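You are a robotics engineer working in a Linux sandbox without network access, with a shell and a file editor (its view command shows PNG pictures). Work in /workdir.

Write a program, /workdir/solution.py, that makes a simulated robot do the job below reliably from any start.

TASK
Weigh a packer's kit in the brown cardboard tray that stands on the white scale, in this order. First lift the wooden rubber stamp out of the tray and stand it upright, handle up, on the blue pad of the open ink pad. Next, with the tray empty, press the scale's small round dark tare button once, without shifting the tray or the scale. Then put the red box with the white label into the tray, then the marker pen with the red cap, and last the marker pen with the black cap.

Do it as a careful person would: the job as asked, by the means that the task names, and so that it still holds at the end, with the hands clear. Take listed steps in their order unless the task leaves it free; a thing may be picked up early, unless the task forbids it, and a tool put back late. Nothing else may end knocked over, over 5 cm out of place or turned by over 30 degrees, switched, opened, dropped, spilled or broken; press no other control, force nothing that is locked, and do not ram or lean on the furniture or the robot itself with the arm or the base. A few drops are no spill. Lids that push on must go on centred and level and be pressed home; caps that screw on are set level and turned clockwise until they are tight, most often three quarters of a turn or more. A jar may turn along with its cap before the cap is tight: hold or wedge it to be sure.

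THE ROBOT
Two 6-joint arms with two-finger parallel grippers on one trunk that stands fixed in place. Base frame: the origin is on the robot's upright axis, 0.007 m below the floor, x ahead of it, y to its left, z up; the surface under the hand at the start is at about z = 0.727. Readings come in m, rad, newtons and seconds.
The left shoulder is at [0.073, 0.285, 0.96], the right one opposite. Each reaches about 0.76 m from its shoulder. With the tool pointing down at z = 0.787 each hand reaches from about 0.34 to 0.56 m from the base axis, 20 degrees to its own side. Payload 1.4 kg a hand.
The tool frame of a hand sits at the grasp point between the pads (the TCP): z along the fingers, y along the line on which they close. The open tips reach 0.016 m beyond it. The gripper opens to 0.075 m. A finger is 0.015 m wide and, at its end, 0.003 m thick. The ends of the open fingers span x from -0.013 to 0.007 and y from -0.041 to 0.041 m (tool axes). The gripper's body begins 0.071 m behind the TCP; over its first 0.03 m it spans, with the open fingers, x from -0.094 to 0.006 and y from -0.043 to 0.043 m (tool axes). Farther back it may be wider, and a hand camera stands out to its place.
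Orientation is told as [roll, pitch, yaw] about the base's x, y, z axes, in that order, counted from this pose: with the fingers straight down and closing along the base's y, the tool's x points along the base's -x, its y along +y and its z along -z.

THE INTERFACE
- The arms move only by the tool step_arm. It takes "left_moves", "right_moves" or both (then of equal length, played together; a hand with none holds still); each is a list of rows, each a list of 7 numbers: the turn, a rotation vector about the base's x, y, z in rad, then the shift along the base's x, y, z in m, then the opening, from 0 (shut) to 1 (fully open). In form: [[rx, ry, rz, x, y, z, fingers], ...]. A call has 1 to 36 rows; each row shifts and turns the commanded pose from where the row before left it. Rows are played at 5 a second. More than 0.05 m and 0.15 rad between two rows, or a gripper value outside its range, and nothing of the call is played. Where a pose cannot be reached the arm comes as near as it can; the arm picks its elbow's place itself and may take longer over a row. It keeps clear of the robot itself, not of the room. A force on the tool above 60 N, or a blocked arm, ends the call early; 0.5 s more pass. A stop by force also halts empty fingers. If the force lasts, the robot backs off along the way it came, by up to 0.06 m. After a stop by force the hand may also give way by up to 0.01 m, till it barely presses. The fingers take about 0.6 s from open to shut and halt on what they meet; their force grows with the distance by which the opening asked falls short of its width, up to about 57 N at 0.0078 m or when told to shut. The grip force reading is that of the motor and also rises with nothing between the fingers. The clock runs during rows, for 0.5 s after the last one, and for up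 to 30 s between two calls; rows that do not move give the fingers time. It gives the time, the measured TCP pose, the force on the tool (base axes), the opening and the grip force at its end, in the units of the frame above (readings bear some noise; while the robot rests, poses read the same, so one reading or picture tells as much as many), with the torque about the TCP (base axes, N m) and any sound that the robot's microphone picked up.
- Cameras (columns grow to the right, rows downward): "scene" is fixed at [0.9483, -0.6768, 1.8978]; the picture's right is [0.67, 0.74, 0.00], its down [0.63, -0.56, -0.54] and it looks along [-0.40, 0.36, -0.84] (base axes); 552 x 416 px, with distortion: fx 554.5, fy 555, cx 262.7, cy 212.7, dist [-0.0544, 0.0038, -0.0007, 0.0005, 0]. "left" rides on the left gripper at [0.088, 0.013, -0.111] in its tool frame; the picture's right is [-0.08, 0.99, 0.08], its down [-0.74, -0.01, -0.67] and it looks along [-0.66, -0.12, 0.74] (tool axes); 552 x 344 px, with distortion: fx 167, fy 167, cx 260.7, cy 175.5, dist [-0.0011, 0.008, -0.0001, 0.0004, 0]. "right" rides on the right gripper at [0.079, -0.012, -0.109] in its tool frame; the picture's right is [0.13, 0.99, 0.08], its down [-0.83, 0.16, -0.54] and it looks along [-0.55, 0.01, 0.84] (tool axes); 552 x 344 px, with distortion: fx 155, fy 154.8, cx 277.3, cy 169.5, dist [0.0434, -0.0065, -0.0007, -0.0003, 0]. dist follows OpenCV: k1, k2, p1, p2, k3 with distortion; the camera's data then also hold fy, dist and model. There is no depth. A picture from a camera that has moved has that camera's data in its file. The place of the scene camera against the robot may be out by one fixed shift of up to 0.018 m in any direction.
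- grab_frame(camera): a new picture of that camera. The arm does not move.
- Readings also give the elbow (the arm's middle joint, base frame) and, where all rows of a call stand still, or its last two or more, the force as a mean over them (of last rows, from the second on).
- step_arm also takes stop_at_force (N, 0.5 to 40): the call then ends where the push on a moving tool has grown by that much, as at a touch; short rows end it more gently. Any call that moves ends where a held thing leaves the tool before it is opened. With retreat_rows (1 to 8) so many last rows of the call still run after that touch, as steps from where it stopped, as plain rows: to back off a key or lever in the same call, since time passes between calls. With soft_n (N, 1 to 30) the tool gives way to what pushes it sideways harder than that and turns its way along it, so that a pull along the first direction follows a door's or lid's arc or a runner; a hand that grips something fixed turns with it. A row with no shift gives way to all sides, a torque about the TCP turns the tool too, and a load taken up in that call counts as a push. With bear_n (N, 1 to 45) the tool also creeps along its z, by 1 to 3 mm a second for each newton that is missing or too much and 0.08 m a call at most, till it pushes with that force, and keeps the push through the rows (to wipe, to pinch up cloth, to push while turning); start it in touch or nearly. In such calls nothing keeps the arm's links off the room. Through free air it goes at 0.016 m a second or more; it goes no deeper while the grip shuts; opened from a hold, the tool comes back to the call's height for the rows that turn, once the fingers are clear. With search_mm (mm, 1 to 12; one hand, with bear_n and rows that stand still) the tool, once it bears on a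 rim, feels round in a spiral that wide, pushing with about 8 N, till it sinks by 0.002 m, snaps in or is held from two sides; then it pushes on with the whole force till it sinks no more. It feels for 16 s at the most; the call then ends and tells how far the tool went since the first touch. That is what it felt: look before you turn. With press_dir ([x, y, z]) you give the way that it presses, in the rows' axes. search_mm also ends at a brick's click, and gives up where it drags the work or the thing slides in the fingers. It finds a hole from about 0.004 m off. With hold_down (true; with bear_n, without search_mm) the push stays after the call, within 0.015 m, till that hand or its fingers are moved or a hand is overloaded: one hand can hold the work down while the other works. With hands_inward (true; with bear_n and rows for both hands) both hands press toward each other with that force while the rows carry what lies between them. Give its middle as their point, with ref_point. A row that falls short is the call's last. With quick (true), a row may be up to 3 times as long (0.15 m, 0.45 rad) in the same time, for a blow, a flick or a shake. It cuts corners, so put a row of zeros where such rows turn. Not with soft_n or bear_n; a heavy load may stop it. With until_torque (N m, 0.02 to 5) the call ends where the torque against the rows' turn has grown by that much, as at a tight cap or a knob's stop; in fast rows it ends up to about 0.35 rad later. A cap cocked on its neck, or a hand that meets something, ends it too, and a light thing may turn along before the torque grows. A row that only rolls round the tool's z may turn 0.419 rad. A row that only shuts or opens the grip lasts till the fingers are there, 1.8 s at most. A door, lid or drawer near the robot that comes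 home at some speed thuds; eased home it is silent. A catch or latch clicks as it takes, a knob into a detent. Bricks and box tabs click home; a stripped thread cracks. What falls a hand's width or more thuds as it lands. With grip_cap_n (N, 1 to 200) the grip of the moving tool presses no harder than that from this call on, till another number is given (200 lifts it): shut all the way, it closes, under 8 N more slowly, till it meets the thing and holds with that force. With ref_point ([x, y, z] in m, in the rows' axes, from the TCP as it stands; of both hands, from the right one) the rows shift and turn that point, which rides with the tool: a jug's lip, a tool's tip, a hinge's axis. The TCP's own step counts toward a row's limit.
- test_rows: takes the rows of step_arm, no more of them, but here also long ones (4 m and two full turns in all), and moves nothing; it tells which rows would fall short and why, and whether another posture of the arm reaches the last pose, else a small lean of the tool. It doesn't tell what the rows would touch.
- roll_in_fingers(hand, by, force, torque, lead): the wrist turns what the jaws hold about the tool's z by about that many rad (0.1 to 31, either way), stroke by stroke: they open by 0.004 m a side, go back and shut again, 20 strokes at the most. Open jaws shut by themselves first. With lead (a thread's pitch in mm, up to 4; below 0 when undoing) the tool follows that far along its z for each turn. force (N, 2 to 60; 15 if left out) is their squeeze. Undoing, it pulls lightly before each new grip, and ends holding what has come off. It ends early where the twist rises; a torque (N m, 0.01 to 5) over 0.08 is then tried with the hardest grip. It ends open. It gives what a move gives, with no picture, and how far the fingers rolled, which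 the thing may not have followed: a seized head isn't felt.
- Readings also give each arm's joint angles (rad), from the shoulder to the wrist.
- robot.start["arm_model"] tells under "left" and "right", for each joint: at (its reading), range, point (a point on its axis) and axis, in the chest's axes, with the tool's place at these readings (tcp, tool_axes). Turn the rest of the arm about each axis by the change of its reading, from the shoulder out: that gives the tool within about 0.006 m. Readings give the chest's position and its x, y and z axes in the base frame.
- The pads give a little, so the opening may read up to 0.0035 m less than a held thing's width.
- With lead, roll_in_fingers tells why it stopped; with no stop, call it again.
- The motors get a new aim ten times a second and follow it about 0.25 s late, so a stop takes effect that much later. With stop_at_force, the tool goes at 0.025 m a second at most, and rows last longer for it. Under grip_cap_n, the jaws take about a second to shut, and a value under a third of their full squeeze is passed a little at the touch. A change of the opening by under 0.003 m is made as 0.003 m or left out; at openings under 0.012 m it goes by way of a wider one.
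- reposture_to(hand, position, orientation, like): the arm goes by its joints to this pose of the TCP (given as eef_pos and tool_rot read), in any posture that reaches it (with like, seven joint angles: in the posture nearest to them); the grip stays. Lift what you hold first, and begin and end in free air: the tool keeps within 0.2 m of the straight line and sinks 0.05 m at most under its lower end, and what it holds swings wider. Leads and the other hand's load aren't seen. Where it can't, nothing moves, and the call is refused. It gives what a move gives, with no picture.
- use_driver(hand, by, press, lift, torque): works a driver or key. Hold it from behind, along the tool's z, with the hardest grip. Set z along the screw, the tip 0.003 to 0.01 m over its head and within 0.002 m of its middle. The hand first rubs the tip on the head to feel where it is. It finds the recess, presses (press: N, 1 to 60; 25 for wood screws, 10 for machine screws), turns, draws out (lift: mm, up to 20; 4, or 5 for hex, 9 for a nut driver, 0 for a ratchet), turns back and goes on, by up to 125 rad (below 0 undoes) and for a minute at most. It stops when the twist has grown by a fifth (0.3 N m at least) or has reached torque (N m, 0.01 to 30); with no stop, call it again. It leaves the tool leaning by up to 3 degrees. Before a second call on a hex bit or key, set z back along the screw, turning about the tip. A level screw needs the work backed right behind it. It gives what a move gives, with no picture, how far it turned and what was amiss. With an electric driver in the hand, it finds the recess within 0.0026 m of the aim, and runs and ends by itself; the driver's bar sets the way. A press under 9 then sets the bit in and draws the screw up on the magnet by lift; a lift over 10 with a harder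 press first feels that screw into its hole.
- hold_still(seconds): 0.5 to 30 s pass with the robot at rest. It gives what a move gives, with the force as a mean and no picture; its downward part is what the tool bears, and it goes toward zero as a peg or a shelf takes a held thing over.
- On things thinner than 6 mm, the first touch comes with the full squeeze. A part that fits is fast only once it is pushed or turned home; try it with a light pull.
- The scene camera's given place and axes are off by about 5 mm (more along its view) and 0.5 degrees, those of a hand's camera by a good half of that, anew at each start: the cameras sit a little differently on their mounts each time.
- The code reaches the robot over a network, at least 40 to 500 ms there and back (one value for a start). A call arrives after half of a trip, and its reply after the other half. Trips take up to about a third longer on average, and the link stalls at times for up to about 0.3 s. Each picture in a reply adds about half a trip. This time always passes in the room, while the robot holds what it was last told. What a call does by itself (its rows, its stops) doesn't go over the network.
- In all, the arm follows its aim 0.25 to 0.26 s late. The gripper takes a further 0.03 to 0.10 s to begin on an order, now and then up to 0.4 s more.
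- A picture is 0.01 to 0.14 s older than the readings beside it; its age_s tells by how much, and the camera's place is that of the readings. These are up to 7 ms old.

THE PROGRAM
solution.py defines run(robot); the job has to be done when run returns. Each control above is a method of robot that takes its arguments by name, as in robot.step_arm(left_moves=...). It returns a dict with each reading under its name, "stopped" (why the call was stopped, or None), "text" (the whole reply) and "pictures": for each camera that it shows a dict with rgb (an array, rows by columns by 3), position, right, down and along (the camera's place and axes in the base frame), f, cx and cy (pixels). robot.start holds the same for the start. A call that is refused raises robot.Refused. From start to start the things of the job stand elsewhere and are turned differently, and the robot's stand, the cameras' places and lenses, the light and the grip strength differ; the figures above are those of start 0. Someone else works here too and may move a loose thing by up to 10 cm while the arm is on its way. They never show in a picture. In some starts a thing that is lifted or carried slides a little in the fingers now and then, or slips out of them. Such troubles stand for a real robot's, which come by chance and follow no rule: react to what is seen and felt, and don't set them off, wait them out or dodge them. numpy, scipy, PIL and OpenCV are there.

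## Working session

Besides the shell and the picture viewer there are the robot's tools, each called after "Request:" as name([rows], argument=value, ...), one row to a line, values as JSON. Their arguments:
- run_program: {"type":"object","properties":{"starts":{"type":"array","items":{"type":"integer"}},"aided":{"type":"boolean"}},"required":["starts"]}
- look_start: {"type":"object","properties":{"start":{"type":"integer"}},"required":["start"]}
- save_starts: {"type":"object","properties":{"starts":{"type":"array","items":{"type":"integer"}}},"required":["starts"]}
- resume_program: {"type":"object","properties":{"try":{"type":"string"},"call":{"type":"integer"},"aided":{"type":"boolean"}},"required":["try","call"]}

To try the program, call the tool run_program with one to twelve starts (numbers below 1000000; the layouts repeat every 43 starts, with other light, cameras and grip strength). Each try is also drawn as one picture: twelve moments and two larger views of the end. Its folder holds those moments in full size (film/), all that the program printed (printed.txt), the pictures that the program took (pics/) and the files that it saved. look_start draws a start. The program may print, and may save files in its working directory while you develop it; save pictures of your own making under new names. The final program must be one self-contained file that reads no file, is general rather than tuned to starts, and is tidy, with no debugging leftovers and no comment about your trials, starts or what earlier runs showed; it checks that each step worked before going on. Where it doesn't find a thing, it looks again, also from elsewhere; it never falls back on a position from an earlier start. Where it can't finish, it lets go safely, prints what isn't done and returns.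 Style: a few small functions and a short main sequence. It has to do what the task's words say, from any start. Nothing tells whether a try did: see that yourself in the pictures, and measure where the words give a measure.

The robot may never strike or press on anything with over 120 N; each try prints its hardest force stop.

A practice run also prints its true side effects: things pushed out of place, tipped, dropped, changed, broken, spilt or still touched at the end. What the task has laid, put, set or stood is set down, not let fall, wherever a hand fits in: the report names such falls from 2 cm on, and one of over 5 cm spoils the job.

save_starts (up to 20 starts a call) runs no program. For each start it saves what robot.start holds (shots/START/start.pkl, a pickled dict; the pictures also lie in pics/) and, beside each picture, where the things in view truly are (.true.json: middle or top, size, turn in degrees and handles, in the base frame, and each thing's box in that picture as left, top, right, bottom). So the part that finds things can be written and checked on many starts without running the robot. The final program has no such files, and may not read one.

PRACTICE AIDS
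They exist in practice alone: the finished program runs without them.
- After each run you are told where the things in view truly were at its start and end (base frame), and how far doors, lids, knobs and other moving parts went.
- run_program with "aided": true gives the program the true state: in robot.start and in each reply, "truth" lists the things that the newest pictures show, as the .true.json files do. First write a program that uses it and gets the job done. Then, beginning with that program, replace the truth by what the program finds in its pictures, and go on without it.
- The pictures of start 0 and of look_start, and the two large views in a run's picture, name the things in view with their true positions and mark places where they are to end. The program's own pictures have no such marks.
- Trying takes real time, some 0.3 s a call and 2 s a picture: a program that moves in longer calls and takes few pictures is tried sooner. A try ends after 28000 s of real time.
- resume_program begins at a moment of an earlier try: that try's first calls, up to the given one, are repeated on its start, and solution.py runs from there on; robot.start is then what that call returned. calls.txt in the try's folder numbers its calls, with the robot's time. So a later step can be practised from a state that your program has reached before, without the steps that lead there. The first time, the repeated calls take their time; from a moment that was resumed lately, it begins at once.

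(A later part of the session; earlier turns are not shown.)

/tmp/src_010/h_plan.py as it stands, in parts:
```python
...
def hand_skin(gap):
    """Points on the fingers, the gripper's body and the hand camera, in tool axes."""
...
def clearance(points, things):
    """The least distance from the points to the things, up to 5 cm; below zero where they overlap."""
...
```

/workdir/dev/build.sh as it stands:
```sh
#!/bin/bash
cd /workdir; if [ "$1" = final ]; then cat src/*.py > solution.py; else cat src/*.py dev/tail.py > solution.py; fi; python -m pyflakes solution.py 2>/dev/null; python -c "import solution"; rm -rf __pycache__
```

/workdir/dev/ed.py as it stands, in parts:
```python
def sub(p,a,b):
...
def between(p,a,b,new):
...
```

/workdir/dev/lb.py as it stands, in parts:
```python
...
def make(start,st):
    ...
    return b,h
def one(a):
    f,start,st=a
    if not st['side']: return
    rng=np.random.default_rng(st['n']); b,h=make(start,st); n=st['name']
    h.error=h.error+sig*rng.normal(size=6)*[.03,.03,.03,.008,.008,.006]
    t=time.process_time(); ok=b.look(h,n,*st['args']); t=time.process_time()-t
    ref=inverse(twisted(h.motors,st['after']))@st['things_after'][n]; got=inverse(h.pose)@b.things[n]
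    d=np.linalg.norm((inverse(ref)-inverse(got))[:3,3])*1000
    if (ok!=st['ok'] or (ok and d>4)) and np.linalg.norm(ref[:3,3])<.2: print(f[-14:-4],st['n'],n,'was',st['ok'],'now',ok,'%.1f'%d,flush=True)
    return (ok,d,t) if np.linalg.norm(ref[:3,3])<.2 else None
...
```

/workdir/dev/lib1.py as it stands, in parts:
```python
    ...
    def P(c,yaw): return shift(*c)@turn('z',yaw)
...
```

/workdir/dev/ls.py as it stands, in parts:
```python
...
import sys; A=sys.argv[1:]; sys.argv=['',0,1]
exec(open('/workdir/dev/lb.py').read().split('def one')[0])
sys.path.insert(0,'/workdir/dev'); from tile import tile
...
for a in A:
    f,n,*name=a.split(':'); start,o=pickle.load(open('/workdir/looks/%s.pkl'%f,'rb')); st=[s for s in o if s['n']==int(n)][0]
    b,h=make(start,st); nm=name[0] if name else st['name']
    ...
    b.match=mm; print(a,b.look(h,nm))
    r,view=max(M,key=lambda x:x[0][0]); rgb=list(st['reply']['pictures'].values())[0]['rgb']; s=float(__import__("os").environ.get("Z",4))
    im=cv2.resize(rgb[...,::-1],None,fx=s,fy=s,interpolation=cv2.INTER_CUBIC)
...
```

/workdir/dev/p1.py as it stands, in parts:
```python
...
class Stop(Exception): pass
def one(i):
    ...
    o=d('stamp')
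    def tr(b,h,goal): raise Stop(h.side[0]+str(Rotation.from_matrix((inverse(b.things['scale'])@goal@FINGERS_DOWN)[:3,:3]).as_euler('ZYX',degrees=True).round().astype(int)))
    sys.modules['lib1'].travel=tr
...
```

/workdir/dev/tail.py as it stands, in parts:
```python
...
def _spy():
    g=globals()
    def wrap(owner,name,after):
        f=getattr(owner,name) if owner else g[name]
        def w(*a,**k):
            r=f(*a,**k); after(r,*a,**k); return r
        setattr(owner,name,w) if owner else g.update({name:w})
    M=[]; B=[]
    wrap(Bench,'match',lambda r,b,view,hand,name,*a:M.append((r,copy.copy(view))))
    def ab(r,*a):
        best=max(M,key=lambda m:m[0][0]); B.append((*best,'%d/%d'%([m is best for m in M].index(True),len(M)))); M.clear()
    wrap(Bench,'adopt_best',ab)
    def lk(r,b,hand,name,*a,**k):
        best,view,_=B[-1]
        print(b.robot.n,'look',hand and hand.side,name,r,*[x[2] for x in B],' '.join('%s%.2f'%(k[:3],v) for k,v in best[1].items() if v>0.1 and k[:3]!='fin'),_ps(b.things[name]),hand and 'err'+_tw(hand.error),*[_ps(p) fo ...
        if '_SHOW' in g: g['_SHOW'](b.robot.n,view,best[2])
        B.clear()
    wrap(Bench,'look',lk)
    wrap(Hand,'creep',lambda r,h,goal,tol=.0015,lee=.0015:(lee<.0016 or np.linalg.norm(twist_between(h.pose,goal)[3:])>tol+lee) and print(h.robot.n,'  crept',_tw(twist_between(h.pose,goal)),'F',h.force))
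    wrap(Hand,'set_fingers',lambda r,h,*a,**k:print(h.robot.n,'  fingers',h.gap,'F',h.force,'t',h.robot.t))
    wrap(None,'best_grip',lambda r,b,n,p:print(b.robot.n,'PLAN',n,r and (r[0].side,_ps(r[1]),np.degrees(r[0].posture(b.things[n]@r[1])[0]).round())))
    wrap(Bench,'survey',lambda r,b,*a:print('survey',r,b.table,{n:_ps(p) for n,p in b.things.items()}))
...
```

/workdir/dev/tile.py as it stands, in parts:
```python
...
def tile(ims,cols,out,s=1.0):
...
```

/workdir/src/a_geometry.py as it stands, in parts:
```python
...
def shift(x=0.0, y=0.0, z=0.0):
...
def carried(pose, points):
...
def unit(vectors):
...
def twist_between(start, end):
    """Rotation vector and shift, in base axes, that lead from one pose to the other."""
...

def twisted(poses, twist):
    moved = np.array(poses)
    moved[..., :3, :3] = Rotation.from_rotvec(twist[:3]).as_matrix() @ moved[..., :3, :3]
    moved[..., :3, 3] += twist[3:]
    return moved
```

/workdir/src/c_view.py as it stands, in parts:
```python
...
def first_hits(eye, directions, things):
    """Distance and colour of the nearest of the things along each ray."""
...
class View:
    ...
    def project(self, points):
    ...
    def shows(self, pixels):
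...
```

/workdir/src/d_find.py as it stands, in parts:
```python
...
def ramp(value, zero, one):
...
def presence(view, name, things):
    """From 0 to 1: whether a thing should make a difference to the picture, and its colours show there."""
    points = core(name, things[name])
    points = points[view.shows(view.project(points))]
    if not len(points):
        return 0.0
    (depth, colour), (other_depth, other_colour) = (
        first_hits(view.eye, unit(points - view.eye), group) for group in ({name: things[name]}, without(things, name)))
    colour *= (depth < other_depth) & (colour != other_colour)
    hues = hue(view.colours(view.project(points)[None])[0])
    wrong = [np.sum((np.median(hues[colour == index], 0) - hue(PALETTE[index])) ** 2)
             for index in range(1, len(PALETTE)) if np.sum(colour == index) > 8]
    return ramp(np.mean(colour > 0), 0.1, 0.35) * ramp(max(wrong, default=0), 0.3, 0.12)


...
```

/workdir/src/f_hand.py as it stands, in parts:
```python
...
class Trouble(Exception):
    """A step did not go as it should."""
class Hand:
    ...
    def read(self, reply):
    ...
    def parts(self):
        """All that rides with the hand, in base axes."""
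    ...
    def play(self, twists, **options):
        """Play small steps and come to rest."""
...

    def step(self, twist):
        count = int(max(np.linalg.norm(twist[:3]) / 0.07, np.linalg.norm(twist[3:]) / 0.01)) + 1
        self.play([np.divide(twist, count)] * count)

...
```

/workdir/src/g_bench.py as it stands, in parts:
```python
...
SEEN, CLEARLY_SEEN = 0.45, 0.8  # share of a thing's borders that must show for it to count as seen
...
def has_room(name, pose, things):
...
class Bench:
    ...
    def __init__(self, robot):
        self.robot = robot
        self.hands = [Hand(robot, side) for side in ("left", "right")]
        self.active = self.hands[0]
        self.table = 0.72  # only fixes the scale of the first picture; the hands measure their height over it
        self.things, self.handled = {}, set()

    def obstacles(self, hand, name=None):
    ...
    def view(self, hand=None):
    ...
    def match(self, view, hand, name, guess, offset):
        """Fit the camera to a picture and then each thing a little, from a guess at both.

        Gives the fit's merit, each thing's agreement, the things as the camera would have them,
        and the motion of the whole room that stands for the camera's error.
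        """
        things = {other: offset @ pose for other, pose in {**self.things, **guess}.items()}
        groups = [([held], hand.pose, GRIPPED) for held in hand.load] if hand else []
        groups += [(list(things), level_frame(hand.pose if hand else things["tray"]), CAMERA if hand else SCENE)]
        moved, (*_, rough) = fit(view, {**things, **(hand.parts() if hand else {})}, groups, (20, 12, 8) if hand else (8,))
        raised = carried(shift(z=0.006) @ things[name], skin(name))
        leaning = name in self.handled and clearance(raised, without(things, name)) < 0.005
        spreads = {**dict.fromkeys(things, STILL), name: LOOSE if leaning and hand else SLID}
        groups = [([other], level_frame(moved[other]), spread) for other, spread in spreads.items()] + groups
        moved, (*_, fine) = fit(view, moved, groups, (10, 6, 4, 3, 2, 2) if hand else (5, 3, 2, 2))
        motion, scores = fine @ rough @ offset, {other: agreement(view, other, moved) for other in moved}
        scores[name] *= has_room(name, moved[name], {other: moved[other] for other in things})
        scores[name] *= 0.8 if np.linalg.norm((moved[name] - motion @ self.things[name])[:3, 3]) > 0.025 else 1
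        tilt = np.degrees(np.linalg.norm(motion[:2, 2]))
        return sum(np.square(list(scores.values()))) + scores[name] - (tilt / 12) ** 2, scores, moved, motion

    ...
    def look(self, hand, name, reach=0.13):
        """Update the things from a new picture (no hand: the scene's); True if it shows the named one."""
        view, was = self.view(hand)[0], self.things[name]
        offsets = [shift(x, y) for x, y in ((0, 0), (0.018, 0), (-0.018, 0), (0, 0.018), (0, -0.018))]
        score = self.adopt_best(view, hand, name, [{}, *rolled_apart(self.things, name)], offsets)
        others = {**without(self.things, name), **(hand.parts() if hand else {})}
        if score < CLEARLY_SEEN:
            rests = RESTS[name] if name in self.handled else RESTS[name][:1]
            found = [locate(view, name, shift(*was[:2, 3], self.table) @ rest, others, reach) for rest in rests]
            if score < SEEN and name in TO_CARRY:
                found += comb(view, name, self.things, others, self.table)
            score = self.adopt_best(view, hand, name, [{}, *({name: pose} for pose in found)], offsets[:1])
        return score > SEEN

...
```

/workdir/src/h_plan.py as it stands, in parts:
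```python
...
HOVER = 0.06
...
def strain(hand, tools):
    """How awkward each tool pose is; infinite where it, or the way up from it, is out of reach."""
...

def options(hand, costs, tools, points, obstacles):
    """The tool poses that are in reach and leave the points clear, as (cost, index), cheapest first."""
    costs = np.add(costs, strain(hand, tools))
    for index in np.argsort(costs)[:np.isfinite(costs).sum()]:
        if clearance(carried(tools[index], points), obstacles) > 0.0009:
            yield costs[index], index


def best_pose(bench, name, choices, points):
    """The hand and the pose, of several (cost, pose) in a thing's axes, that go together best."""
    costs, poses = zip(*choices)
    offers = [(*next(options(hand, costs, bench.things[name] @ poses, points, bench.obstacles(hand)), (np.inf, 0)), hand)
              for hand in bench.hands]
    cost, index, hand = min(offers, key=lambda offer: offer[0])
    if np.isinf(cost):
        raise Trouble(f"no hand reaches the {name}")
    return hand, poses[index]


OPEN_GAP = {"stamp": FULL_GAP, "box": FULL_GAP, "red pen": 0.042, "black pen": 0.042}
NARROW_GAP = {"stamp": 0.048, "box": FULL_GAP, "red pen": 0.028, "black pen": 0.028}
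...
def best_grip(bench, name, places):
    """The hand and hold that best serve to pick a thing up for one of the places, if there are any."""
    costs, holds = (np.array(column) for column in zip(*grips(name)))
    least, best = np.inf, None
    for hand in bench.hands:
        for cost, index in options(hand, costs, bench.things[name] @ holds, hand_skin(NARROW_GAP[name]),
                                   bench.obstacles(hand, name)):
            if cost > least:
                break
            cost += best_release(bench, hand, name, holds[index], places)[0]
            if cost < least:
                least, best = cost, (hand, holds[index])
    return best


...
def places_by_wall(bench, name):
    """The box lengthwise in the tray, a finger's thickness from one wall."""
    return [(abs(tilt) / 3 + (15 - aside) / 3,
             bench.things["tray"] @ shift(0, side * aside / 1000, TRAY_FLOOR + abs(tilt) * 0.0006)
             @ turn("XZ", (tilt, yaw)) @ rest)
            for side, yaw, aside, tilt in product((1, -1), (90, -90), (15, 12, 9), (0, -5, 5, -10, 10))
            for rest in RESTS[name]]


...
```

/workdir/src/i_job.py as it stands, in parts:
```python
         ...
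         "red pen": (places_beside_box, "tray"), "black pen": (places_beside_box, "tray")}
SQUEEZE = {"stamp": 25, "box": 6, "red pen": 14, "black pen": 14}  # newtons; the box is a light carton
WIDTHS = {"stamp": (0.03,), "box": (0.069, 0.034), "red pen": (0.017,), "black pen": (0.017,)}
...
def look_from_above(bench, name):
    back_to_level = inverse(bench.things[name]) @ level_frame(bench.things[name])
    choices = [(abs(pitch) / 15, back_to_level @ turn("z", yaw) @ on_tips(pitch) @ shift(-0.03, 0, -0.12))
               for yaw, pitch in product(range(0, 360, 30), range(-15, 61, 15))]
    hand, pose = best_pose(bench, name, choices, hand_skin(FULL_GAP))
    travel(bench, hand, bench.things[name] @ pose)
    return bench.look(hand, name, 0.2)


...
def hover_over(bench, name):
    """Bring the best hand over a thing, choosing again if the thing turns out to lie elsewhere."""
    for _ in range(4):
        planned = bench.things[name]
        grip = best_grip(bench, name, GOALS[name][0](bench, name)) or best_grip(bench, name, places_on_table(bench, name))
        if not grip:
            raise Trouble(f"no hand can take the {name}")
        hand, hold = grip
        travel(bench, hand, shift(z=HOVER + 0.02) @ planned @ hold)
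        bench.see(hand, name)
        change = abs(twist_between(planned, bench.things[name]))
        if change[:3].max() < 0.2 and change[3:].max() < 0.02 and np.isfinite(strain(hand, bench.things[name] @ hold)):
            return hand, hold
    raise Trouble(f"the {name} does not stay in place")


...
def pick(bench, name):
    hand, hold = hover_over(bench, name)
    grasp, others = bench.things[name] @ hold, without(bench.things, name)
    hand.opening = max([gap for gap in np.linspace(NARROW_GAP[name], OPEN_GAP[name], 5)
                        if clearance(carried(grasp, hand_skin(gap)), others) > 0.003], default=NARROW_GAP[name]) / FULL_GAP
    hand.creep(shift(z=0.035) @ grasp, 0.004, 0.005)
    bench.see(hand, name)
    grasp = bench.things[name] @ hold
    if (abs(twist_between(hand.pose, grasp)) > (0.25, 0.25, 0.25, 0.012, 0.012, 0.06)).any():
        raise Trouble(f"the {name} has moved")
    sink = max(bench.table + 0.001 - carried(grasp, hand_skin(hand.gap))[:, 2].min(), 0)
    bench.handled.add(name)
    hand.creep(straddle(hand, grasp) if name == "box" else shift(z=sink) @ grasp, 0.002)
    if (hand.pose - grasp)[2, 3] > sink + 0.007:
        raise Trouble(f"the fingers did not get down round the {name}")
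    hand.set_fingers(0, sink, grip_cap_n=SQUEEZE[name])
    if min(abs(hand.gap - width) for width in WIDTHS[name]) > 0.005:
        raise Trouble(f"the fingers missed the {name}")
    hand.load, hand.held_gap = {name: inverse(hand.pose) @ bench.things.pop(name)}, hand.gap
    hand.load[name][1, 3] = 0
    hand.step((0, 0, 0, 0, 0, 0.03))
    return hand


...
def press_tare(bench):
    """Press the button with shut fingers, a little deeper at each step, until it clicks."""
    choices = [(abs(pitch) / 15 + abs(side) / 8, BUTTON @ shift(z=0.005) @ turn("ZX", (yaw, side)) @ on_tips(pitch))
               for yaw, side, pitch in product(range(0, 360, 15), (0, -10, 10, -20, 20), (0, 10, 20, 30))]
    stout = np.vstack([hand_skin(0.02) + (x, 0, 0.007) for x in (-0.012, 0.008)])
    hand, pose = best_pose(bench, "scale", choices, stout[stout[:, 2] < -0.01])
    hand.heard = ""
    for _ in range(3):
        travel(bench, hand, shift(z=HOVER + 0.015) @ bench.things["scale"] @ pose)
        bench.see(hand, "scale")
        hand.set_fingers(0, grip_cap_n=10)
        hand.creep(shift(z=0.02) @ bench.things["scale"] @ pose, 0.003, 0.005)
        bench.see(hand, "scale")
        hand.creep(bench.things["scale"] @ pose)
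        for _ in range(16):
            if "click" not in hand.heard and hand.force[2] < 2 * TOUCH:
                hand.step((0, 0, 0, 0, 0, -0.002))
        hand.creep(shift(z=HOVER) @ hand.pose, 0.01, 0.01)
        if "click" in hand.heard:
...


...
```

View /workdir/view/t.png

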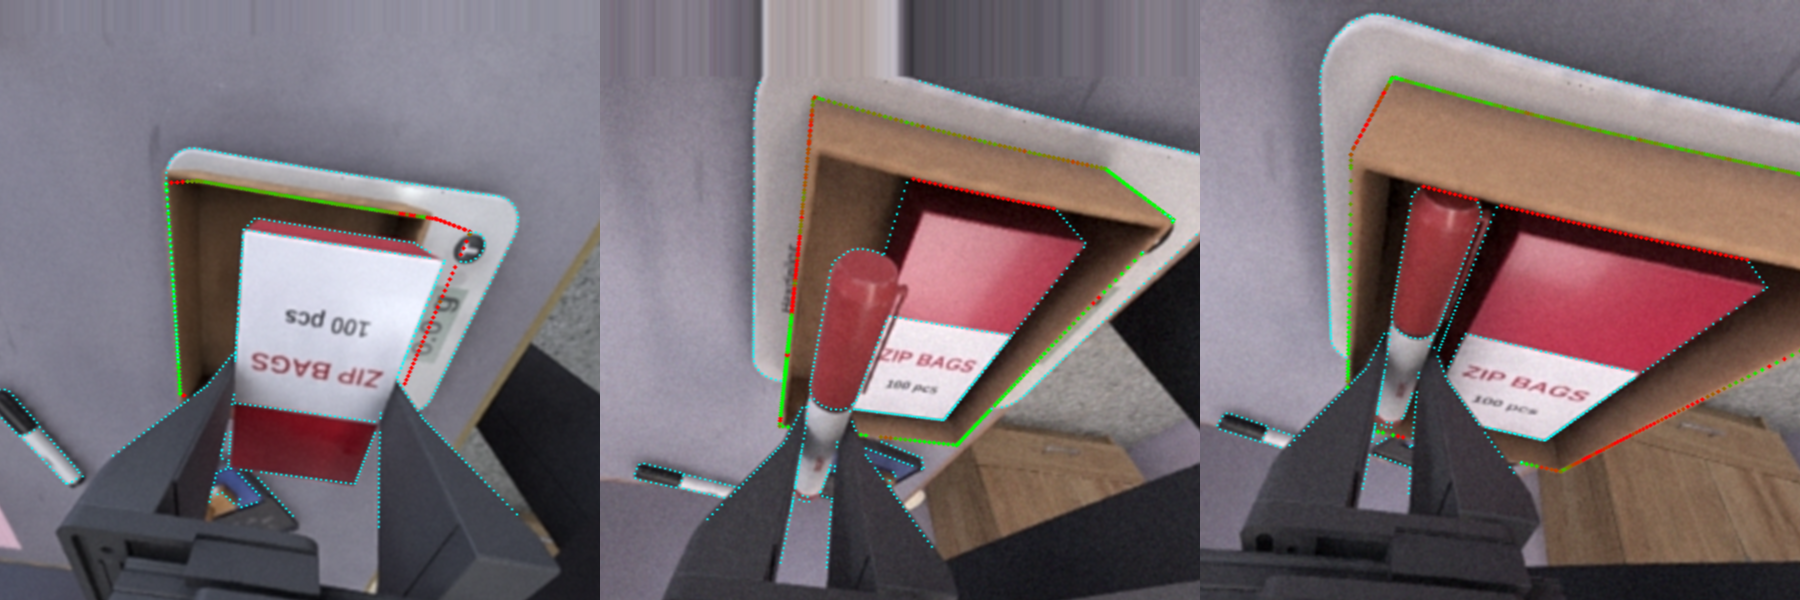

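```bash
cd /workdir && export OMP_NUM_THREADS=1 OPENBLAS_NUM_THREADS=1 && cp -r src /tmp/src_012 && cd dev && python - <<'E'
from ed import *
sub('src/d_find.py','''    wrong = [np.sum((np.median(hues[colour == index], 0) - hue(PALETTE[index])) ** 2)
             for index in range(1, len(PALETTE)) if np.sum(colour == index) > 8]
    return ramp(np.mean(colour > 0), 0.1, 0.35) * ramp(max(wrong, default=0), 0.3, 0.12)''',
'''    wrong = np.sum((hues - hue(PALETTE[colour])) ** 2, 1)
    worst = max((np.percentile(wrong[colour == index], 15)  # glare may bleach most of a part
                 for index in range(1, len(PALETTE)) if np.sum(colour == index) > 8), default=0)
    return ramp(np.mean(colour > 0), 0.1, 0.35) * ramp(worst, 0.3, 0.12)''')
sub('src/g_bench.py','''        scores[name] *= has_room(name, moved[name], {other: moved[other] for other in things})
        scores[name] *= 0.8 if np.linalg.norm((moved[name] - motion @ self.things[name])[:3, 3]) > 0.025 else 1
''','''        scores["tray"] += 0.4 * max(scores["scale"] - scores["tray"], 0)  # the scale vouches for its tray
        scores[name] *= has_room(name, moved[name], {other: moved[other] for other in things})
        scores[name] *= 1 if is_near(moved[name], motion @ self.things[name], 0.025, 25) else 0.8
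''')
sub('src/g_bench.py','''        if score < CLEARLY_SEEN:
            rests''','''        if score < (SEEN if name in ("tray", "scale") else CLEARLY_SEEN):
            rests''')
sub('src/a_geometry.py','''def twisted(''','''def is_near(pose, other, distance, degrees):
    angle, length = np.linalg.norm(twist_between(pose, other).reshape(2, 3), axis=1)
    return length < distance and angle < np.radians(degrees)


def twisted(''')
sub('src/i_job.py','''        change = abs(twist_between(planned, bench.things[name]))
        if change[:3].max() < 0.2 and change[3:].max() < 0.02 and np.isfinite(strain(hand, bench.things[name] @ hold)):''',
'''        if is_near(bench.things[name], planned, 0.022, 12) and np.isfinite(strain(hand, bench.things[name] @ hold)):''')
sub('src/i_job.py','''SQUEEZE = {"stamp": 25, "box": 6, "red pen": 14, "black pen": 14}  # newtons; the box is a light carton''',
'''# Newtons for shutting and for holding. The box is a light carton: a lower cap keeps the jaws from tightening again.
SQUEEZE = {"stamp": (25, 25), "box": (4, 2), "red pen": (14, 14), "black pen": (14, 14)}''')
sub('src/i_job.py','grip_cap_n=SQUEEZE[name])','grip_cap_n=SQUEEZE[name][0])')
sub('src/i_job.py','    hand.step((0, 0, 0, 0, 0, 0.03))\n','    hand.step((0, 0, 0, 0, 0, 0.03), grip_cap_n=SQUEEZE[name][1])\n')
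sub('src/f_hand.py','def step(self, twist):','def step(self, twist, **options):')
sub('src/f_hand.py','self.play([np.divide(twist, count)] * count)','self.play([np.divide(twist, count)] * count, **options)')
sub('src/h_plan.py','TRAY_FLOOR + abs(tilt) * 0.0006','TRAY_FLOOR + 0.004 + abs(tilt) * 0.0006')
sub('dev/tail.py',"h.gap,'F',h.force,'t'","h.gap,h.robot.log[-1][2][h.side+'_grip_force'],'F',h.force,'t'")
sub('dev/p1.py',"raise Stop(h.side[0]+","raise Stop('c%.0f '%(1000*clearance(carried(shift(z=-HOVER-.022)@goal,hand_skin(0)),{'tray':b.things['tray']}))+h.side[0]+")
E
time python p1.py 0 43
```

```text
0 sta r 1 r0.68|c-1 r[-90   0   0] box r 1 r0.64 y15 t0 p-0| red r 2 r0.24 h12 t0 x0 s12| bla r 5 r0.26 h21 t0 x-4 s34| 3s
1 sta l 1 r0.65|c15 l[-165    0    0] box r 1 r0.73 y15 t0 p-0| red r 2 r0.84 h15 t-0 x-1 s0| bla l 3 r0.70 h18 t0 x0 s0| 4s
2 sta l 1 r0.64|c11 r[-15   0   0] box r 1 r0.61 y15 t0 p-0| red r 3 r0.18 h12 t0 x2 s12| bla l 3 r0.87 h18 t0 x0 s0| 2s
3 sta l 1 r0.62|c11 r[-15   0   0] box r 1 r0.70 y15 t0 p-0| red r 3 r0.47 h15 t-0 x-1 s0| bla l 3 r0.68 h18 t0 x0 s0| 2s
4 sta r 1 r0.85|c-1 r[-90   0   0] box r 1 r0.80 y15 t0 p-0| red r 2 r0.28 h9 t-0 x1 s12| bla l 4 r0.27 h21 t-0 x25 s12| 1s
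5 sta l 0 r0.84|c-1 r[-90   0   0] box r 1 r0.58 y15 t0 p-0| red r 3 r0.52 h18 t0 x-2 s0| bla l 4 r0.46 h21 t-0 x-4 s0| 2s
6 sta l 1 r0.63|c-1 r[-90   0   0] box r 1 r0.80 y15 t0 p-0| red r 3 r0.24 h9 t-0 x-0 s24| bla l 5 r0.17 h21 t-0 x5 s12| 3s
7 sta l 1 r0.56|c11 r[-15   0   0] box r 1 r0.84 y15 t0 p-0| red r 3 r0.64 h15 t0 x-4 s0| bla l 3 r0.62 h18 t0 x0 s12| 2s
8 sta l 0 r0.73|c-1 l[-90   0   0] box r 1 r0.88 y15 t-0 p15| red r 2 r0.53 h9 t-0 x1 s12| bla l 4 r0.48 h21 t0 x-5 s0| 4s
9 sta r 1 r0.61|c-1 r[-90   0   0] box r 1 r0.58 y15 t0 p-0| red r 3 r0.24 h12 t-0 x4 s12| bla r 3 r0.13 h18 t0 x0 s12| 2s
10 sta l 0 r0.71|c-1 l[-90   0   0] box r 2 r0.51 y15 t-0 p35| red r 4 r0.81 h15 t-0 x5 s12| bla l 4 r0.10 h18 t-0 x16 s24| 3s
11 sta r 1 r0.67|c-1 r[-90   0   0] box r 1 r0.52 y15 t0 p-15| red r 2 r0.58 h15 t-0 x-4 s0| bla r 3 r0.43 h18 t0 x-2 s0| 2s
12 sta r 1 r0.87|c-1 r[-90   0   0] box r 1 r0.54 y15 t0 p20| red r 2 r0.61 h12 t0 x2 s12| bla l 7 r0.33 h21 t0 x-25 s12| 2s
13 sta r 1 r0.84|c-1 r[-90   0   0] box r 1 r0.60 y15 t0 p-0| red r 4 r0.10 h18 t-0 x-18 s12| bla l 6 r0.31 h24 t0 x1 s34| 3s
14 sta l 1 r0.72|c10 l[-150    0    0] box l 1 r0.52 y15 t0 p-0| red l 2 r0.31 h9 t-0 x-16 s12| bla l 4 r0.16 h18 t0 x0 s24| 1s
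15 sta l 1 r0.70|c-1 l[-90   0   0] box l 2 r0.27 y15 t-0 p35| red r 2 r0.93 h9 t-0 x1 s12| bla r 12 r0.04 h33 t16 x0 s42| 1s
16 sta l 1 r0.42|c-1 r[-90   0   0] box r 3 r0.52 y12 t-0 p-20| red r 4 r0.37 h21 t-0 x-16 s0| bla l 4 r0.88 h21 t0 x-2 s12| 6s
17 sta l 1 r0.49|c-1 r[-90   0   0] box r 1 r0.73 y15 t0 p-0| red r 2 r0.40 h12 t0 x0 s12| bla r 3 r0.34 h18 t-0 x-0 s12| 2s
18 sta r 1 r0.67|c-1 r[-90   0   0] box r 1 r0.50 y15 t0 p-0| red r 3 r0.29 h18 t0 x-2 s0| bla l 4 r0.61 h21 t0 x-5 s0| 2s
19 sta l 0 r0.62|c-1 r[-90   0   0] box r 1 r0.60 y15 t-0 p15| red r 4 r0.41 h21 t-0 x5 s0| bla l 6 r0.06 h18 t0 x-40 s24| 1s
20 sta l 0 r0.78|c-1 r[-90   0   0] box r 1 r0.62 y15 t0 p-0| red r 2 r0.50 h9 t0 x-4 s12| bla l 3 r0.80 h18 t-0 x-4 s0| 1s
21 sta r 1 r0.71|c-1 r[-90   0   0] box r 1 r0.47 y15 t0 p-0| red r 2 r0.45 h15 t0 x-4 s0| bla l 4 r0.88 h18 t0 x2 s12| 1s
22 sta r 1 r0.93|c-1 r[-90   0   0] box r 1 r0.68 y15 t0 p20| red r 3 r0.58 h15 t-0 x5 s12| bla l 4 r0.10 h18 t0 x22 s24| 2s
23 sta r 1 r0.81|c-1 r[-90   0   0] box r 1 r0.56 y15 t0 p-0| red r 2 r0.36 h9 t0 x-4 s12| bla l 4 r0.94 h18 t0 x-2 s0| 1s
24 sta l 1 r0.37|c-1 r[-90   0   0] box r 1 r0.48 y15 t-0 p10| red r 3 r0.57 h15 t0 x1 s0| bla l 4 r0.38 h18 t0 x-5 s12| 1s
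25 sta l 0 r0.74|c-1 l[-90   0   0] box r 1 r0.49 y15 t0 p30| red r 3 r0.84 h12 t0 x-2 s12| bla l 3 r0.40 h18 t0 x-2 s12| 7s
26 sta l 1 r0.63|c-1 l[-90   0   0] box l 1 r0.32 y15 t0 p-0| red r 3 r0.75 h12 t0 x2 s12| bla l 3 r0.85 h18 t0 x-19 s0| 4s
27 sta r 1 r0.52|c-1 r[-90   0   0] box r 1 r0.73 y15 t0 p-0| red r 3 r0.21 h9 t0 x-4 s12| bla r 4 r0.58 h18 t0 x0 s24| 1s
28 sta l 1 r0.48|c-1 r[-90   0   0] box r 2 r0.72 y15 t0 p-15| red r 12 r0.10 h18 t16 x19 s42| bla l 6 r0.25 h21 t0 x50 s12| 1s
29 sta l 1 r0.29|c-1 r[-90   0   0] box r 1 r0.38 y15 t-0 p10| red r 4 r0.25 h15 t0 x19 s12| bla l 3 r0.44 h18 t0 x2 s12| 1s
30 sta l 1 r0.61|c10 r[-150    0    0] box r 3 r0.63 y15 t-0 p35| red r 4 r0.11 h12 t8 x50 s24| bla l 4 r0.20 h18 t-0 x-2 s24| 1s
31 sta l 1 r0.66|c-1 r[-90   0   0] box r 1 r0.83 y15 t0 p-0| red r 3 r0.60 h18 t-0 x2 s0| bla r 3 r0.34 h18 t0 x-4 s12| 2s
32 sta l 1 r0.59|c-1 l[-90   0   0] box r 2 r0.88 y15 t0 p20| red r 4 r0.28 h18 t-0 x-2 s24| bla l 3 r0.35 h18 t0 x-2 s0| 3s
33 sta l 1 r0.74|c-1 l[-90   0   0] box r 1 r0.64 y15 t0 p20| red r 3 r0.54 h15 t0 x1 s0| bla l 7 r0.12 h21 t0 x-50 s0| 2s
34 sta l 1 r0.40|c-1 r[-90   0   0] box r 1 r0.62 y15 t0 p-0| red r 4 r0.23 h12 t-0 x2 s24| bla r 5 r0.12 h18 t-0 x-50 s24| 4s
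35 sta l 1 r0.60|c-1 r[-90   0   0] box r 2 r0.57 y15 t-0 p25| red r 4 r0.05 h9 t-8 x-50 s34| bla l 7 r0.26 h24 t0 x-4 s24| 4s
36 sta r 1 r0.71|c-1 r[-90   0   0] box r 1 r0.53 y15 t0 p-0| red r 2 r0.18 h9 t-0 x1 s12| bla l 5 r0.11 h18 t-0 x-50 s24| 2s
37 sta l 1 r0.62|c11 r[-15   0   0] box r 1 r0.74 y15 t0 p-0| red r 2 r0.62 h15 t0 x1 s0| bla l 4 r0.49 h21 t0 x-4 s0| 2s
38 sta l 0 r0.67|c-1 l[-90   0   0] box l 1 r0.31 y-15 t-0 p25| red r 5 r0.53 h21 t0 x2 s12| bla l 3 r0.40 h18 t-0 x1 s12| 9s
39 sta l 1 r0.52|c-1 r[-90   0   0] box r 1 r0.52 y15 t-0 p25| red r 3 r0.52 h9 t0 x-1 s12| bla l 4 r0.27 h21 t-0 x25 s0| 1s
40 sta l 1 r0.56|c-1 r[-90   0   0] box r 1 r0.53 y15 t0 p-0| red r 3 r0.53 h18 t-0 x2 s0| bla l 6 r0.25 h18 t0 x-18 s12| 2s
41 sta r 1 r0.75|c-1 r[-90   0   0] box r 1 r0.55 y15 t0 p-0| red r 2 r0.40 h9 t0 x-4 s12| bla r 4 r0.18 h21 t-0 x1 s12| 2s
42 sta r 1 r0.72|c11 r[-15   0   0] box r 1 r0.45 y15 t0 p-0| red r 2 r0.53 h15 t0 x-4 s0| bla r 3 r0.47 h18 t0 x-2 s12| 2s
real	0m52.775s
user	1m43.575s
sys	0m0.106s
```

```bash
cd /workdir/dev && export OMP_NUM_THREADS=1 OPENBLAS_NUM_THREADS=1 && python - <<'E'
from ed import *
sub('src/h_plan.py','def options(hand, costs, tools, points, obstacles):','def options(hand, costs, tools, points, obstacles, margin=0.0009):')
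sub('src/h_plan.py','obstacles) > 0.0009:','obstacles) > margin:')
between('src/h_plan.py','def best_pose','OPEN_GAP =','''def best_pose(bench, name, choices, gap):
    """The hand and the pose, of several (cost, pose) in a thing's axes, that go together best."""
    costs, poses = zip(*choices)
    tools = bench.things[name] @ poses
    offers = [(*next(options(hand, costs, tools, hand_skin(gap), bench.obstacles(hand, name), 0.015), (np.inf, 0)), hand)
              for hand in bench.hands]
    cost, index, hand = min(offers, key=lambda offer: offer[0])
    if np.isinf(cost):
        raise Trouble(f"no hand reaches the {name}")
    return hand, poses[index]


''')
sub('src/i_job.py','best_pose(bench, name, choices, hand_skin(FULL_GAP))','best_pose(bench, name, choices, FULL_GAP)')
between('src/i_job.py','    stout =','    hand.heard = ""','    hand, pose = best_pose(bench, "scale", choices, 0)\n')
E
python p1.py 0 43 | sed -e 's/^\([0-9]*\)[^|]*|/\1 /' -e 's/ box.*//' | tr -s ' ' | paste -sd'|'
cat > disp.py <<'E'
"""disp.py rundirs: crop the scale's display from the last hand picture that shows it best"""
import sys; A=sys.argv[1:]; sys.argv=['',0,1]
exec(open('/workdir/dev/lb.py').read().split('def one')[0])
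from tile import tile
ims=[]
for f in A:
    start,o=pickle.load(open('/workdir/looks/%s.pkl'%f,'rb')); best=None
    for st in o[-16:]:
        if not st['side']: continue
        b,h=make(start,st); h.error=st['after']; v=b.view(h)[0]; S=st['things_after']['scale']
        x,y=np.meshgrid(np.linspace(.06,-.08,280),np.linspace(.08,.14,120)); P=carried(S,np.dstack([x,y,0*x]))
        Q=P[::10,::10].reshape(-1,3); free=(np.isinf(first_hits(v.eye,unit(Q-v.eye),{'tray':st['things_after']['tray'],**h.parts()})[0])&v.shows(v.project(Q))).mean()
        im=cv2.remap(list(st['reply']['pictures'].values())[0]['rgb'][...,::-1].copy(),v.project(P).astype('f'),None,cv2.INTER_CUBIC); cv2.putText(im,'%s %d'%(f,st['n']),(2,14),0,.5,(0,0,255),1)
        if best is None or free>best[0]-.1: best=free,im
    ims.append(best[1])
tile(ims,4,'/workdir/view/t.png')
E
python disp.py 012_start0 012_start3 012_start6 012_start8
```

```text
0 c15 r[-165 0 0]|1 c15 l[-165 0 0]|2 c22 l[180 0 0]|3 c22 r[0 0 0]|4 c15 r[-165 0 0]|5 c22 r[0 0 0]|6 c22 r[0 0 0]|7 c22 r[0 0 0]|8 c15 l[-165 0 0]|9 c15 r[-165 0 0]|10 c15 l[-165 0 0]|11 c22 r[0 0 0]|12 c22 r[0 0 0]|13 c22 r[0 0 0]|14 c15 l[-165 0 0]|15 c22 l[0 0 0]|16 c22 r[0 0 0]|17 c15 r[-165 0 0]|18 c22 r[0 0 0]|19 c22 r[0 0 0]|20 c22 r[0 0 0]|21 c22 r[0 0 0]|22 c22 r[0 0 0]|23 c15 r[-165 0 0]|24 c22 r[0 0 0]|25 c15 l[-165 0 0]|26 c15 l[-165 0 0]|27 c15 r[-165 0 0]|28 c22 r[0 0 0]|29 c22 r[0 0 0]|30 c22 r[0 0 0]|31 c22 r[0 0 0]|32 c15 l[-165 0 0]|33 c15 l[-165 0 0]|34 c22 r[0 0 0]|35 c22 r[0 0 0]|36 c15 r[-165 0 0]|37 c22 r[0 0 0]|38 c15 l[-165 0 0]|39 c22 r[0 0 0]|40 c15 r[-165 0 0]|41 c15 r[-165 0 0]|42 c22 r[0 0 0]
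```

View /workdir/view/t.png

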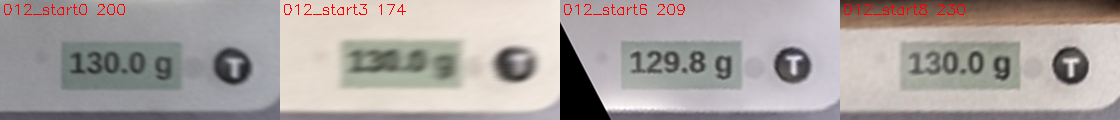

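```bash
cd /workdir/dev && python - <<'E'
from ed import *
sub('src/g_bench.py','        self.things, self.handled = {}, set()\n','        self.things, self.handled, self.tried_grasps = {}, set(), []\n')
sub('src/h_plan.py','''    least, best = np.inf, None
    for hand in bench.hands:
        for cost, index in options(hand, costs, bench.things[name] @ holds, hand_skin(NARROW_GAP[name]),
                                   bench.obstacles(hand, name)):''','''    tools = bench.things[name] @ holds
    for tried in bench.tried_grasps:  # a second attempt should differ from the first
        costs = costs + np.exp(-np.sum(((tools - tried) * (2, 2, 2, 50)) ** 2, axis=(1, 2)))
    least, best = np.inf, None
    for hand in bench.hands:
        for cost, index in options(hand, costs, tools, hand_skin(NARROW_GAP[name]), bench.obstacles(hand, name)):''')
sub('src/i_job.py','''        hand, hold = grip
''','''        hand, hold = grip
        bench.tried_grasps.append(planned @ hold)
''')
E
./build.sh
```

```text
(no output)
```

Request:
run_program(starts=[2,5,15,28,35,13,10,16])

```text
start 2: the program ran to its end; ended at 359 s after 174 calls; force stops 0; side effects: none; picture: runs/018_start2/film.png
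truly, at the start (base frame, m): rubber stamp middle [0.34, 0.005, 0.779], turned 101.0 degrees; ink pad top [0.285, 0.239, 0.732], turned 90.0 degrees; packing scale tare button middle [0.24, -0.07, 0.737], slid to -0.0 (shut 0.0, open 0.002); sealed box of zip bags middle [0.326, -0.212, 0.736], turned -92.0 degrees; packing tray middle [0.34, 0.005, 0.761], turned 101.0 degrees; marker pen middle [0.645, -0.18, 0.727], turned -100.0 degrees; marker pen middle [0.438, 0.267, 0.727], turned -138.0 degrees; packing scale middle [0.315, 0.0, 0.727], turned -79.0 degrees; ink pad middle [0.249, 0.239, 0.726], turned 90.0 degrees
truly, at the end (base frame, m): rubber stamp middle [0.287, 0.238, 0.771], turned 90.0 degrees; ink pad top [0.285, 0.239, 0.732], turned 90.0 degrees; packing scale tare button middle [0.24, -0.07, 0.737], slid to -0.0 (shut 0.0, open 0.002); sealed box of zip bags middle [0.328, 0.002, 0.758], turned 11.0 degrees; packing tray middle [0.343, 0.005, 0.761], turned 101.0 degrees; marker pen middle [0.388, 0.017, 0.748], turned -78.0 degrees; marker pen middle [0.371, 0.013, 0.75], turned 101.0 degrees; ink pad middle [0.249, 0.239, 0.726], turned 90.0 degrees; wooden bench dog middle [0.673, -0.537, 0.741], turned 96.0 degrees
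truly, parts that move: packing scale tare button slides from 0 (shut) to 2 (open) mm: -0 at the start, -0 to 0.9 on the way, -0 at the end
While bringing the black pen: the fingers did not get down round the black pen
Done.
calls 174 robot time 348.0 cpu 77

start 5: the program ran to its end; ended at 315 s after 162 calls; force stops 0; side effects: none; picture: runs/018_start5/film.png
truly, at the start (base frame, m): rubber stamp middle [0.396, 0.027, 0.771], turned 87.0 degrees; ink pad top [0.432, 0.247, 0.724], turned 118.0 degrees; packing scale tare button middle [0.281, -0.022, 0.729], slid to -0.0 (shut 0.0, open 0.002); sealed box of zip bags middle [0.356, -0.237, 0.728], turned 24.0 degrees; packing tray middle [0.396, 0.027, 0.753], turned 87.0 degrees; marker pen middle [0.61, -0.243, 0.719], turned -34.0 degrees; marker pen middle [0.547, 0.345, 0.719], turned 173.0 degrees; packing scale middle [0.37, 0.028, 0.719], turned -93.0 degrees; ink pad middle [0.4, 0.23, 0.718], turned 118.0 degrees
truly, at the end (base frame, m): rubber stamp middle [0.436, 0.246, 0.763], turned 119.0 degrees; ink pad top [0.432, 0.247, 0.724], turned 118.0 degrees; packing scale tare button middle [0.281, -0.022, 0.729], slid to -0.0 (shut 0.0, open 0.002); sealed box of zip bags middle [0.381, 0.028, 0.75], turned 178.0 degrees; packing tray middle [0.396, 0.028, 0.753], turned 87.0 degrees; marker pen middle [0.448, 0.029, 0.741], turned 87.0 degrees; marker pen middle [0.426, 0.028, 0.741], turned 87.0 degrees; ink pad middle [0.4, 0.23, 0.718], turned 118.0 degrees; wooden bench dog middle [0.643, -0.559, 0.733], turned 89.0 degrees
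truly, parts that move: packing scale tare button slides from 0 (shut) to 2 (open) mm: -0 at the start, -0 to 1.1 on the way, -0 at the end
Done.
calls 162 robot time 309.4 cpu 58

start 15: the program ran to its end; ended at 291 s after 222 calls; force stops 0; side effects: none; picture: runs/018_start15/film.png
truly, at the start (base frame, m): rubber stamp middle [0.477, 0.029, 0.788], turned 49.0 degrees; ink pad top [0.53, 0.242, 0.741], turned -10.0 degrees; packing scale tare button middle [0.356, 0.06, 0.746], slid to -0.0 (shut 0.0, open 0.002); sealed box of zip bags middle [0.239, -0.147, 0.745], turned 109.0 degrees; packing tray middle [0.477, 0.029, 0.77], turned 49.0 degrees; marker pen middle [0.554, -0.253, 0.736], turned 65.0 degrees; marker pen middle [0.694, 0.005, 0.736], turned 145.0 degrees; packing scale middle [0.457, 0.046, 0.736], turned -131.0 degrees; ink pad middle [0.536, 0.278, 0.735], turned -10.0 degrees; wooden bench dog middle [0.271, -0.492, 0.75], turned 49.0 degrees
truly, at the end (base frame, m): rubber stamp middle [0.528, 0.243, 0.78], turned -10.0 degrees; ink pad top [0.53, 0.242, 0.741], turned -10.0 degrees; packing scale tare button middle [0.356, 0.06, 0.746], slid to -0.0 (shut 0.0, open 0.002); sealed box of zip bags middle [0.24, -0.147, 0.745], turned 110.0 degrees; packing tray middle [0.477, 0.029, 0.77], turned 49.0 degrees; marker pen middle [0.554, -0.253, 0.736], turned 65.0 degrees; marker pen middle [0.694, 0.005, 0.736], turned 145.0 degrees; wooden bench dog middle [0.271, -0.492, 0.75], turned 49.0 degrees; empty zip bag middle [0.335, -0.555, 0.731]; empty zip bag middle [0.341, -0.558, 0.733]; empty zip bag middle [0.348, -0.553, 0.732]; empty zip bag middle [0.351, -0.562, 0.735]; empty zip bag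 middle [0.369, -0.56, 0.732]; empty zip bag middle [0.367, -0.568, 0.734]; cotton swab middle [0.318, -0.647, 0.772], turned 179.0 degrees; empty zip bag middle [0.369, -0.572, 0.735]
truly, parts that move: packing scale tare button slides from 0 (shut) to 2 (open) mm: -0 at the start, -0 to 0.8 on the way, -0 at the end
While bringing the box: the fingers did not get down round the box
While bringing the box: there is no clear way for the left hand
While bringing the box: there is no clear way for the left hand
While bringing the box: the fingers did not get down round the box
While bringing the box: there is no clear way for the left hand
While bringing the box: the fingers did not get down round the box
While bringing the box: there is no clear way for the left hand
Giving up: the box has not got to the tray
Not done: put the box into the tray; put the red pen into the tray; put the black pen into the tray; check the result
calls 222 robot time 291.3 cpu 32

start 28: the program ran to its end; ended at 496 s after 223 calls; force stops 0; side effects: marker pen was let fall 2 cm into its place; picture: runs/018_start28/film.png
truly, at the start (base frame, m): rubber stamp middle [0.535, -0.018, 0.773], turned 98.0 degrees; ink pad top [0.464, 0.18, 0.726], turned -42.0 degrees; packing scale tare button middle [0.432, -0.088, 0.731], slid to -0.0 (shut 0.0, open 0.002); sealed box of zip bags middle [0.406, -0.207, 0.729], turned -136.0 degrees; packing tray middle [0.535, -0.018, 0.755], turned 98.0 degrees; marker pen middle [0.733, -0.226, 0.721], turned 146.0 degrees; marker pen middle [0.738, 0.221, 0.721], turned -155.0 degrees; ink pad middle [0.488, 0.207, 0.72], turned -42.0 degrees; packing scale middle [0.509, -0.021, 0.721], turned -82.0 degrees
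truly, at the end (base frame, m): rubber stamp middle [0.469, 0.179, 0.765], turned 139.0 degrees; ink pad top [0.464, 0.18, 0.726], turned -42.0 degrees; packing scale tare button middle [0.432, -0.088, 0.731], slid to -0.0 (shut 0.0, open 0.002); sealed box of zip bags middle [0.511, -0.021, 0.751], turned -168.0 degrees; packing tray middle [0.527, -0.016, 0.755], turned 98.0 degrees; marker pen middle [0.577, -0.013, 0.742], turned -81.0 degrees; marker pen middle [0.553, -0.009, 0.743], turned 100.0 degrees; ink pad middle [0.488, 0.207, 0.72], turned -42.0 degrees; wooden bench dog middle [0.641, -0.601, 0.735], turned 89.0 degrees
truly, parts that move: packing scale tare button slides from 0 (shut) to 2 (open) mm: -0 at the start, -0 to 1.3 on the way, -0 at the end
While bringing the red pen: the red pen cannot be set down as it is held
Done.
calls 223 robot time 482.9 cpu 133

start 35: the program ran to its end; ended at 420 s after 190 calls; force stops 0; side effects: none; picture: runs/018_start35/film.png
truly, at the start (base frame, m): rubber stamp middle [0.55, -0.045, 0.778], turned 82.0 degrees; ink pad top [0.401, 0.211, 0.731], turned -111.0 degrees; packing scale tare button middle [0.431, -0.083, 0.736], slid to -0.0 (shut 0.0, open 0.002); sealed box of zip bags middle [0.393, -0.266, 0.734], turned -20.0 degrees; packing tray middle [0.55, -0.045, 0.76], turned 82.0 degrees; marker pen middle [0.794, -0.307, 0.726], turned 52.0 degrees; marker pen middle [0.669, 0.193, 0.726], turned 75.0 degrees; ink pad middle [0.435, 0.198, 0.725], turned -111.0 degrees; packing scale middle [0.524, -0.041, 0.726], turned -98.0 degrees
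truly, at the end (base frame, m): rubber stamp middle [0.407, 0.208, 0.77], turned 68.0 degrees; ink pad top [0.402, 0.211, 0.731], turned -111.0 degrees; packing scale tare button middle [0.431, -0.083, 0.736], slid to -0.0 (shut 0.0, open 0.002); sealed box of zip bags middle [0.534, -0.04, 0.756], turned -8.0 degrees; packing tray middle [0.551, -0.043, 0.76], turned 83.0 degrees; marker pen middle [0.581, -0.043, 0.747], turned 84.0 degrees; marker pen middle [0.599, -0.052, 0.747], turned 84.0 degrees; ink pad middle [0.435, 0.198, 0.725], turned -111.0 degrees; wooden bench dog middle [0.599, -0.612, 0.74], turned 88.0 degrees
truly, parts that move: packing scale tare button slides from 0 (shut) to 2 (open) mm: -0 at the start, -0 to 1.3 on the way, -0 at the end
While bringing the box: the box has moved
Giving up: the black pen is not to be seen
Not done: put the black pen into the tray; check the result
calls 190 robot time 419.6 cpu 89

start 13: the program ran to its end; ended at 290 s after 157 calls; force stops 0; side effects: none; picture: runs/018_start13/film.png
truly, at the start (base frame, m): rubber stamp middle [0.449, -0.129, 0.775], turned 87.0 degrees; ink pad top [0.383, 0.052, 0.728], turned -26.0 degrees; packing scale tare button middle [0.334, -0.177, 0.734], slid to -0.0 (shut 0.0, open 0.002); sealed box of zip bags middle [0.339, -0.324, 0.732], turned -69.0 degrees; packing tray middle [0.449, -0.129, 0.757], turned 87.0 degrees; marker pen middle [0.658, -0.205, 0.724], turned 166.0 degrees; marker pen middle [0.692, 0.147, 0.724], turned -107.0 degrees; ink pad middle [0.399, 0.085, 0.722], turned -26.0 degrees; packing scale middle [0.423, -0.127, 0.723], turned -93.0 degrees
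truly, at the end (base frame, m): rubber stamp middle [0.384, 0.054, 0.768], turned 155.0 degrees; ink pad top [0.383, 0.052, 0.729], turned -26.0 degrees; packing scale tare button middle [0.334, -0.177, 0.734], slid to -0.0 (shut 0.0, open 0.002); sealed box of zip bags middle [0.434, -0.13, 0.754], turned -3.0 degrees; packing tray middle [0.449, -0.129, 0.757], turned 87.0 degrees; marker pen middle [0.661, -0.219, 0.723], turned 176.0 degrees; marker pen middle [0.692, 0.147, 0.724], turned -107.0 degrees; wooden bench dog middle [0.629, -0.584, 0.737], turned 88.0 degrees; packing scale middle [0.423, -0.127, 0.723], turned -93.0 degrees
truly, parts that move: packing scale tare button slides from 0 (shut) to 2 (open) mm: -0 at the start, -0 to 1.5 on the way, -0 at the end
While bringing the red pen: the fingers missed the red pen
While bringing the red pen: the fingers did not get down round the red pen
While bringing the red pen: there is no clear way for the right hand
While bringing the red pen: there is no clear way for the right hand
While bringing the red pen: there is no clear way for the right hand
While bringing the red pen: there is no clear way for the right hand
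While bringing the red pen: there is no clear way for the right hand
Giving up: the red pen has not got to the tray
Not done: put the red pen into the tray; put the black pen into the tray; check the result
calls 157 robot time 289.5 cpu 67

start 10: the program ran to its end; ended at 349 s after 182 calls; force stops 0; side effects: none; picture: runs/018_start10/film.png
truly, at the start (base frame, m): rubber stamp middle [0.521, 0.093, 0.785], turned 75.0 degrees; ink pad top [0.485, 0.282, 0.738], turned 64.0 degrees; packing scale tare button middle [0.398, 0.069, 0.743], slid to -0.0 (shut 0.0, open 0.002); sealed box of zip bags middle [0.423, -0.231, 0.742], turned -40.0 degrees; packing tray middle [0.521, 0.093, 0.767], turned 75.0 degrees; marker pen middle [0.589, -0.112, 0.733], turned -179.0 degrees; marker pen middle [0.68, 0.173, 0.733], turned -111.0 degrees; ink pad middle [0.453, 0.298, 0.732], turned 64.0 degrees; packing scale middle [0.496, 0.1, 0.733], turned -105.0 degrees
truly, at the end (base frame, m): rubber stamp middle [0.487, 0.281, 0.777], turned 63.0 degrees; ink pad top [0.485, 0.282, 0.738], turned 64.0 degrees; packing scale tare button middle [0.398, 0.069, 0.743], slid to -0.0 (shut 0.0, open 0.002); sealed box of zip bags middle [0.501, 0.101, 0.764], turned -16.0 degrees; packing tray middle [0.524, 0.098, 0.767], turned 77.0 degrees; marker pen middle [0.566, 0.092, 0.755], turned -101.0 degrees; marker pen middle [0.544, 0.092, 0.754], turned -105.0 degrees; ink pad middle [0.453, 0.298, 0.732], turned 64.0 degrees; wooden bench dog middle [0.624, -0.483, 0.747], turned 89.0 degrees
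truly, parts that move: packing scale tare button slides from 0 (shut) to 2 (open) mm: -0 at the start, -0 to 1.4 on the way, -0 at the end
Done.
calls 182 robot time 342.5 cpu 57

start 16: the program ran to its end; ended at 298 s after 164 calls; force stops 0; side effects: none; picture: runs/018_start16/film.png
truly, at the start (base frame, m): rubber stamp middle [0.395, -0.065, 0.776], turned 95.0 degrees; ink pad top [0.358, 0.127, 0.729], turned -7.0 degrees; packing scale tare button middle [0.288, -0.13, 0.734], slid to -0.0 (shut 0.0, open 0.002); sealed box of zip bags middle [0.25, -0.275, 0.732], turned -124.0 degrees; packing tray middle [0.395, -0.065, 0.758], turned 95.0 degrees; marker pen middle [0.57, -0.222, 0.724], turned -11.0 degrees; marker pen middle [0.556, 0.061, 0.724], turned -49.0 degrees; packing scale middle [0.369, -0.068, 0.724], turned -85.0 degrees; ink pad middle [0.363, 0.163, 0.723], turned -7.0 degrees
truly, at the end (base frame, m): rubber stamp middle [0.358, 0.129, 0.768], turned -9.0 degrees; ink pad top [0.358, 0.127, 0.729], turned -7.0 degrees; packing scale tare button middle [0.288, -0.13, 0.734], slid to -0.0 (shut 0.0, open 0.002); sealed box of zip bags middle [0.411, -0.065, 0.754], turned -174.0 degrees; packing tray middle [0.396, -0.068, 0.758], turned 96.0 degrees; marker pen middle [0.345, -0.069, 0.746], turned 96.0 degrees; marker pen middle [0.368, -0.073, 0.747], turned -85.0 degrees; wooden bench dog middle [0.578, -0.598, 0.738], turned 89.0 degrees; ink pad middle [0.363, 0.163, 0.723], turned -7.0 degrees; packing scale middle [0.369, -0.068, 0.724], turned -85.0 degrees
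truly, parts that move: packing scale tare button slides from 0 (shut) to 2 (open) mm: -0 at the start, -0 to 1 on the way, -0 at the end
Done.
calls 164 robot time 294.1 cpu 56
```

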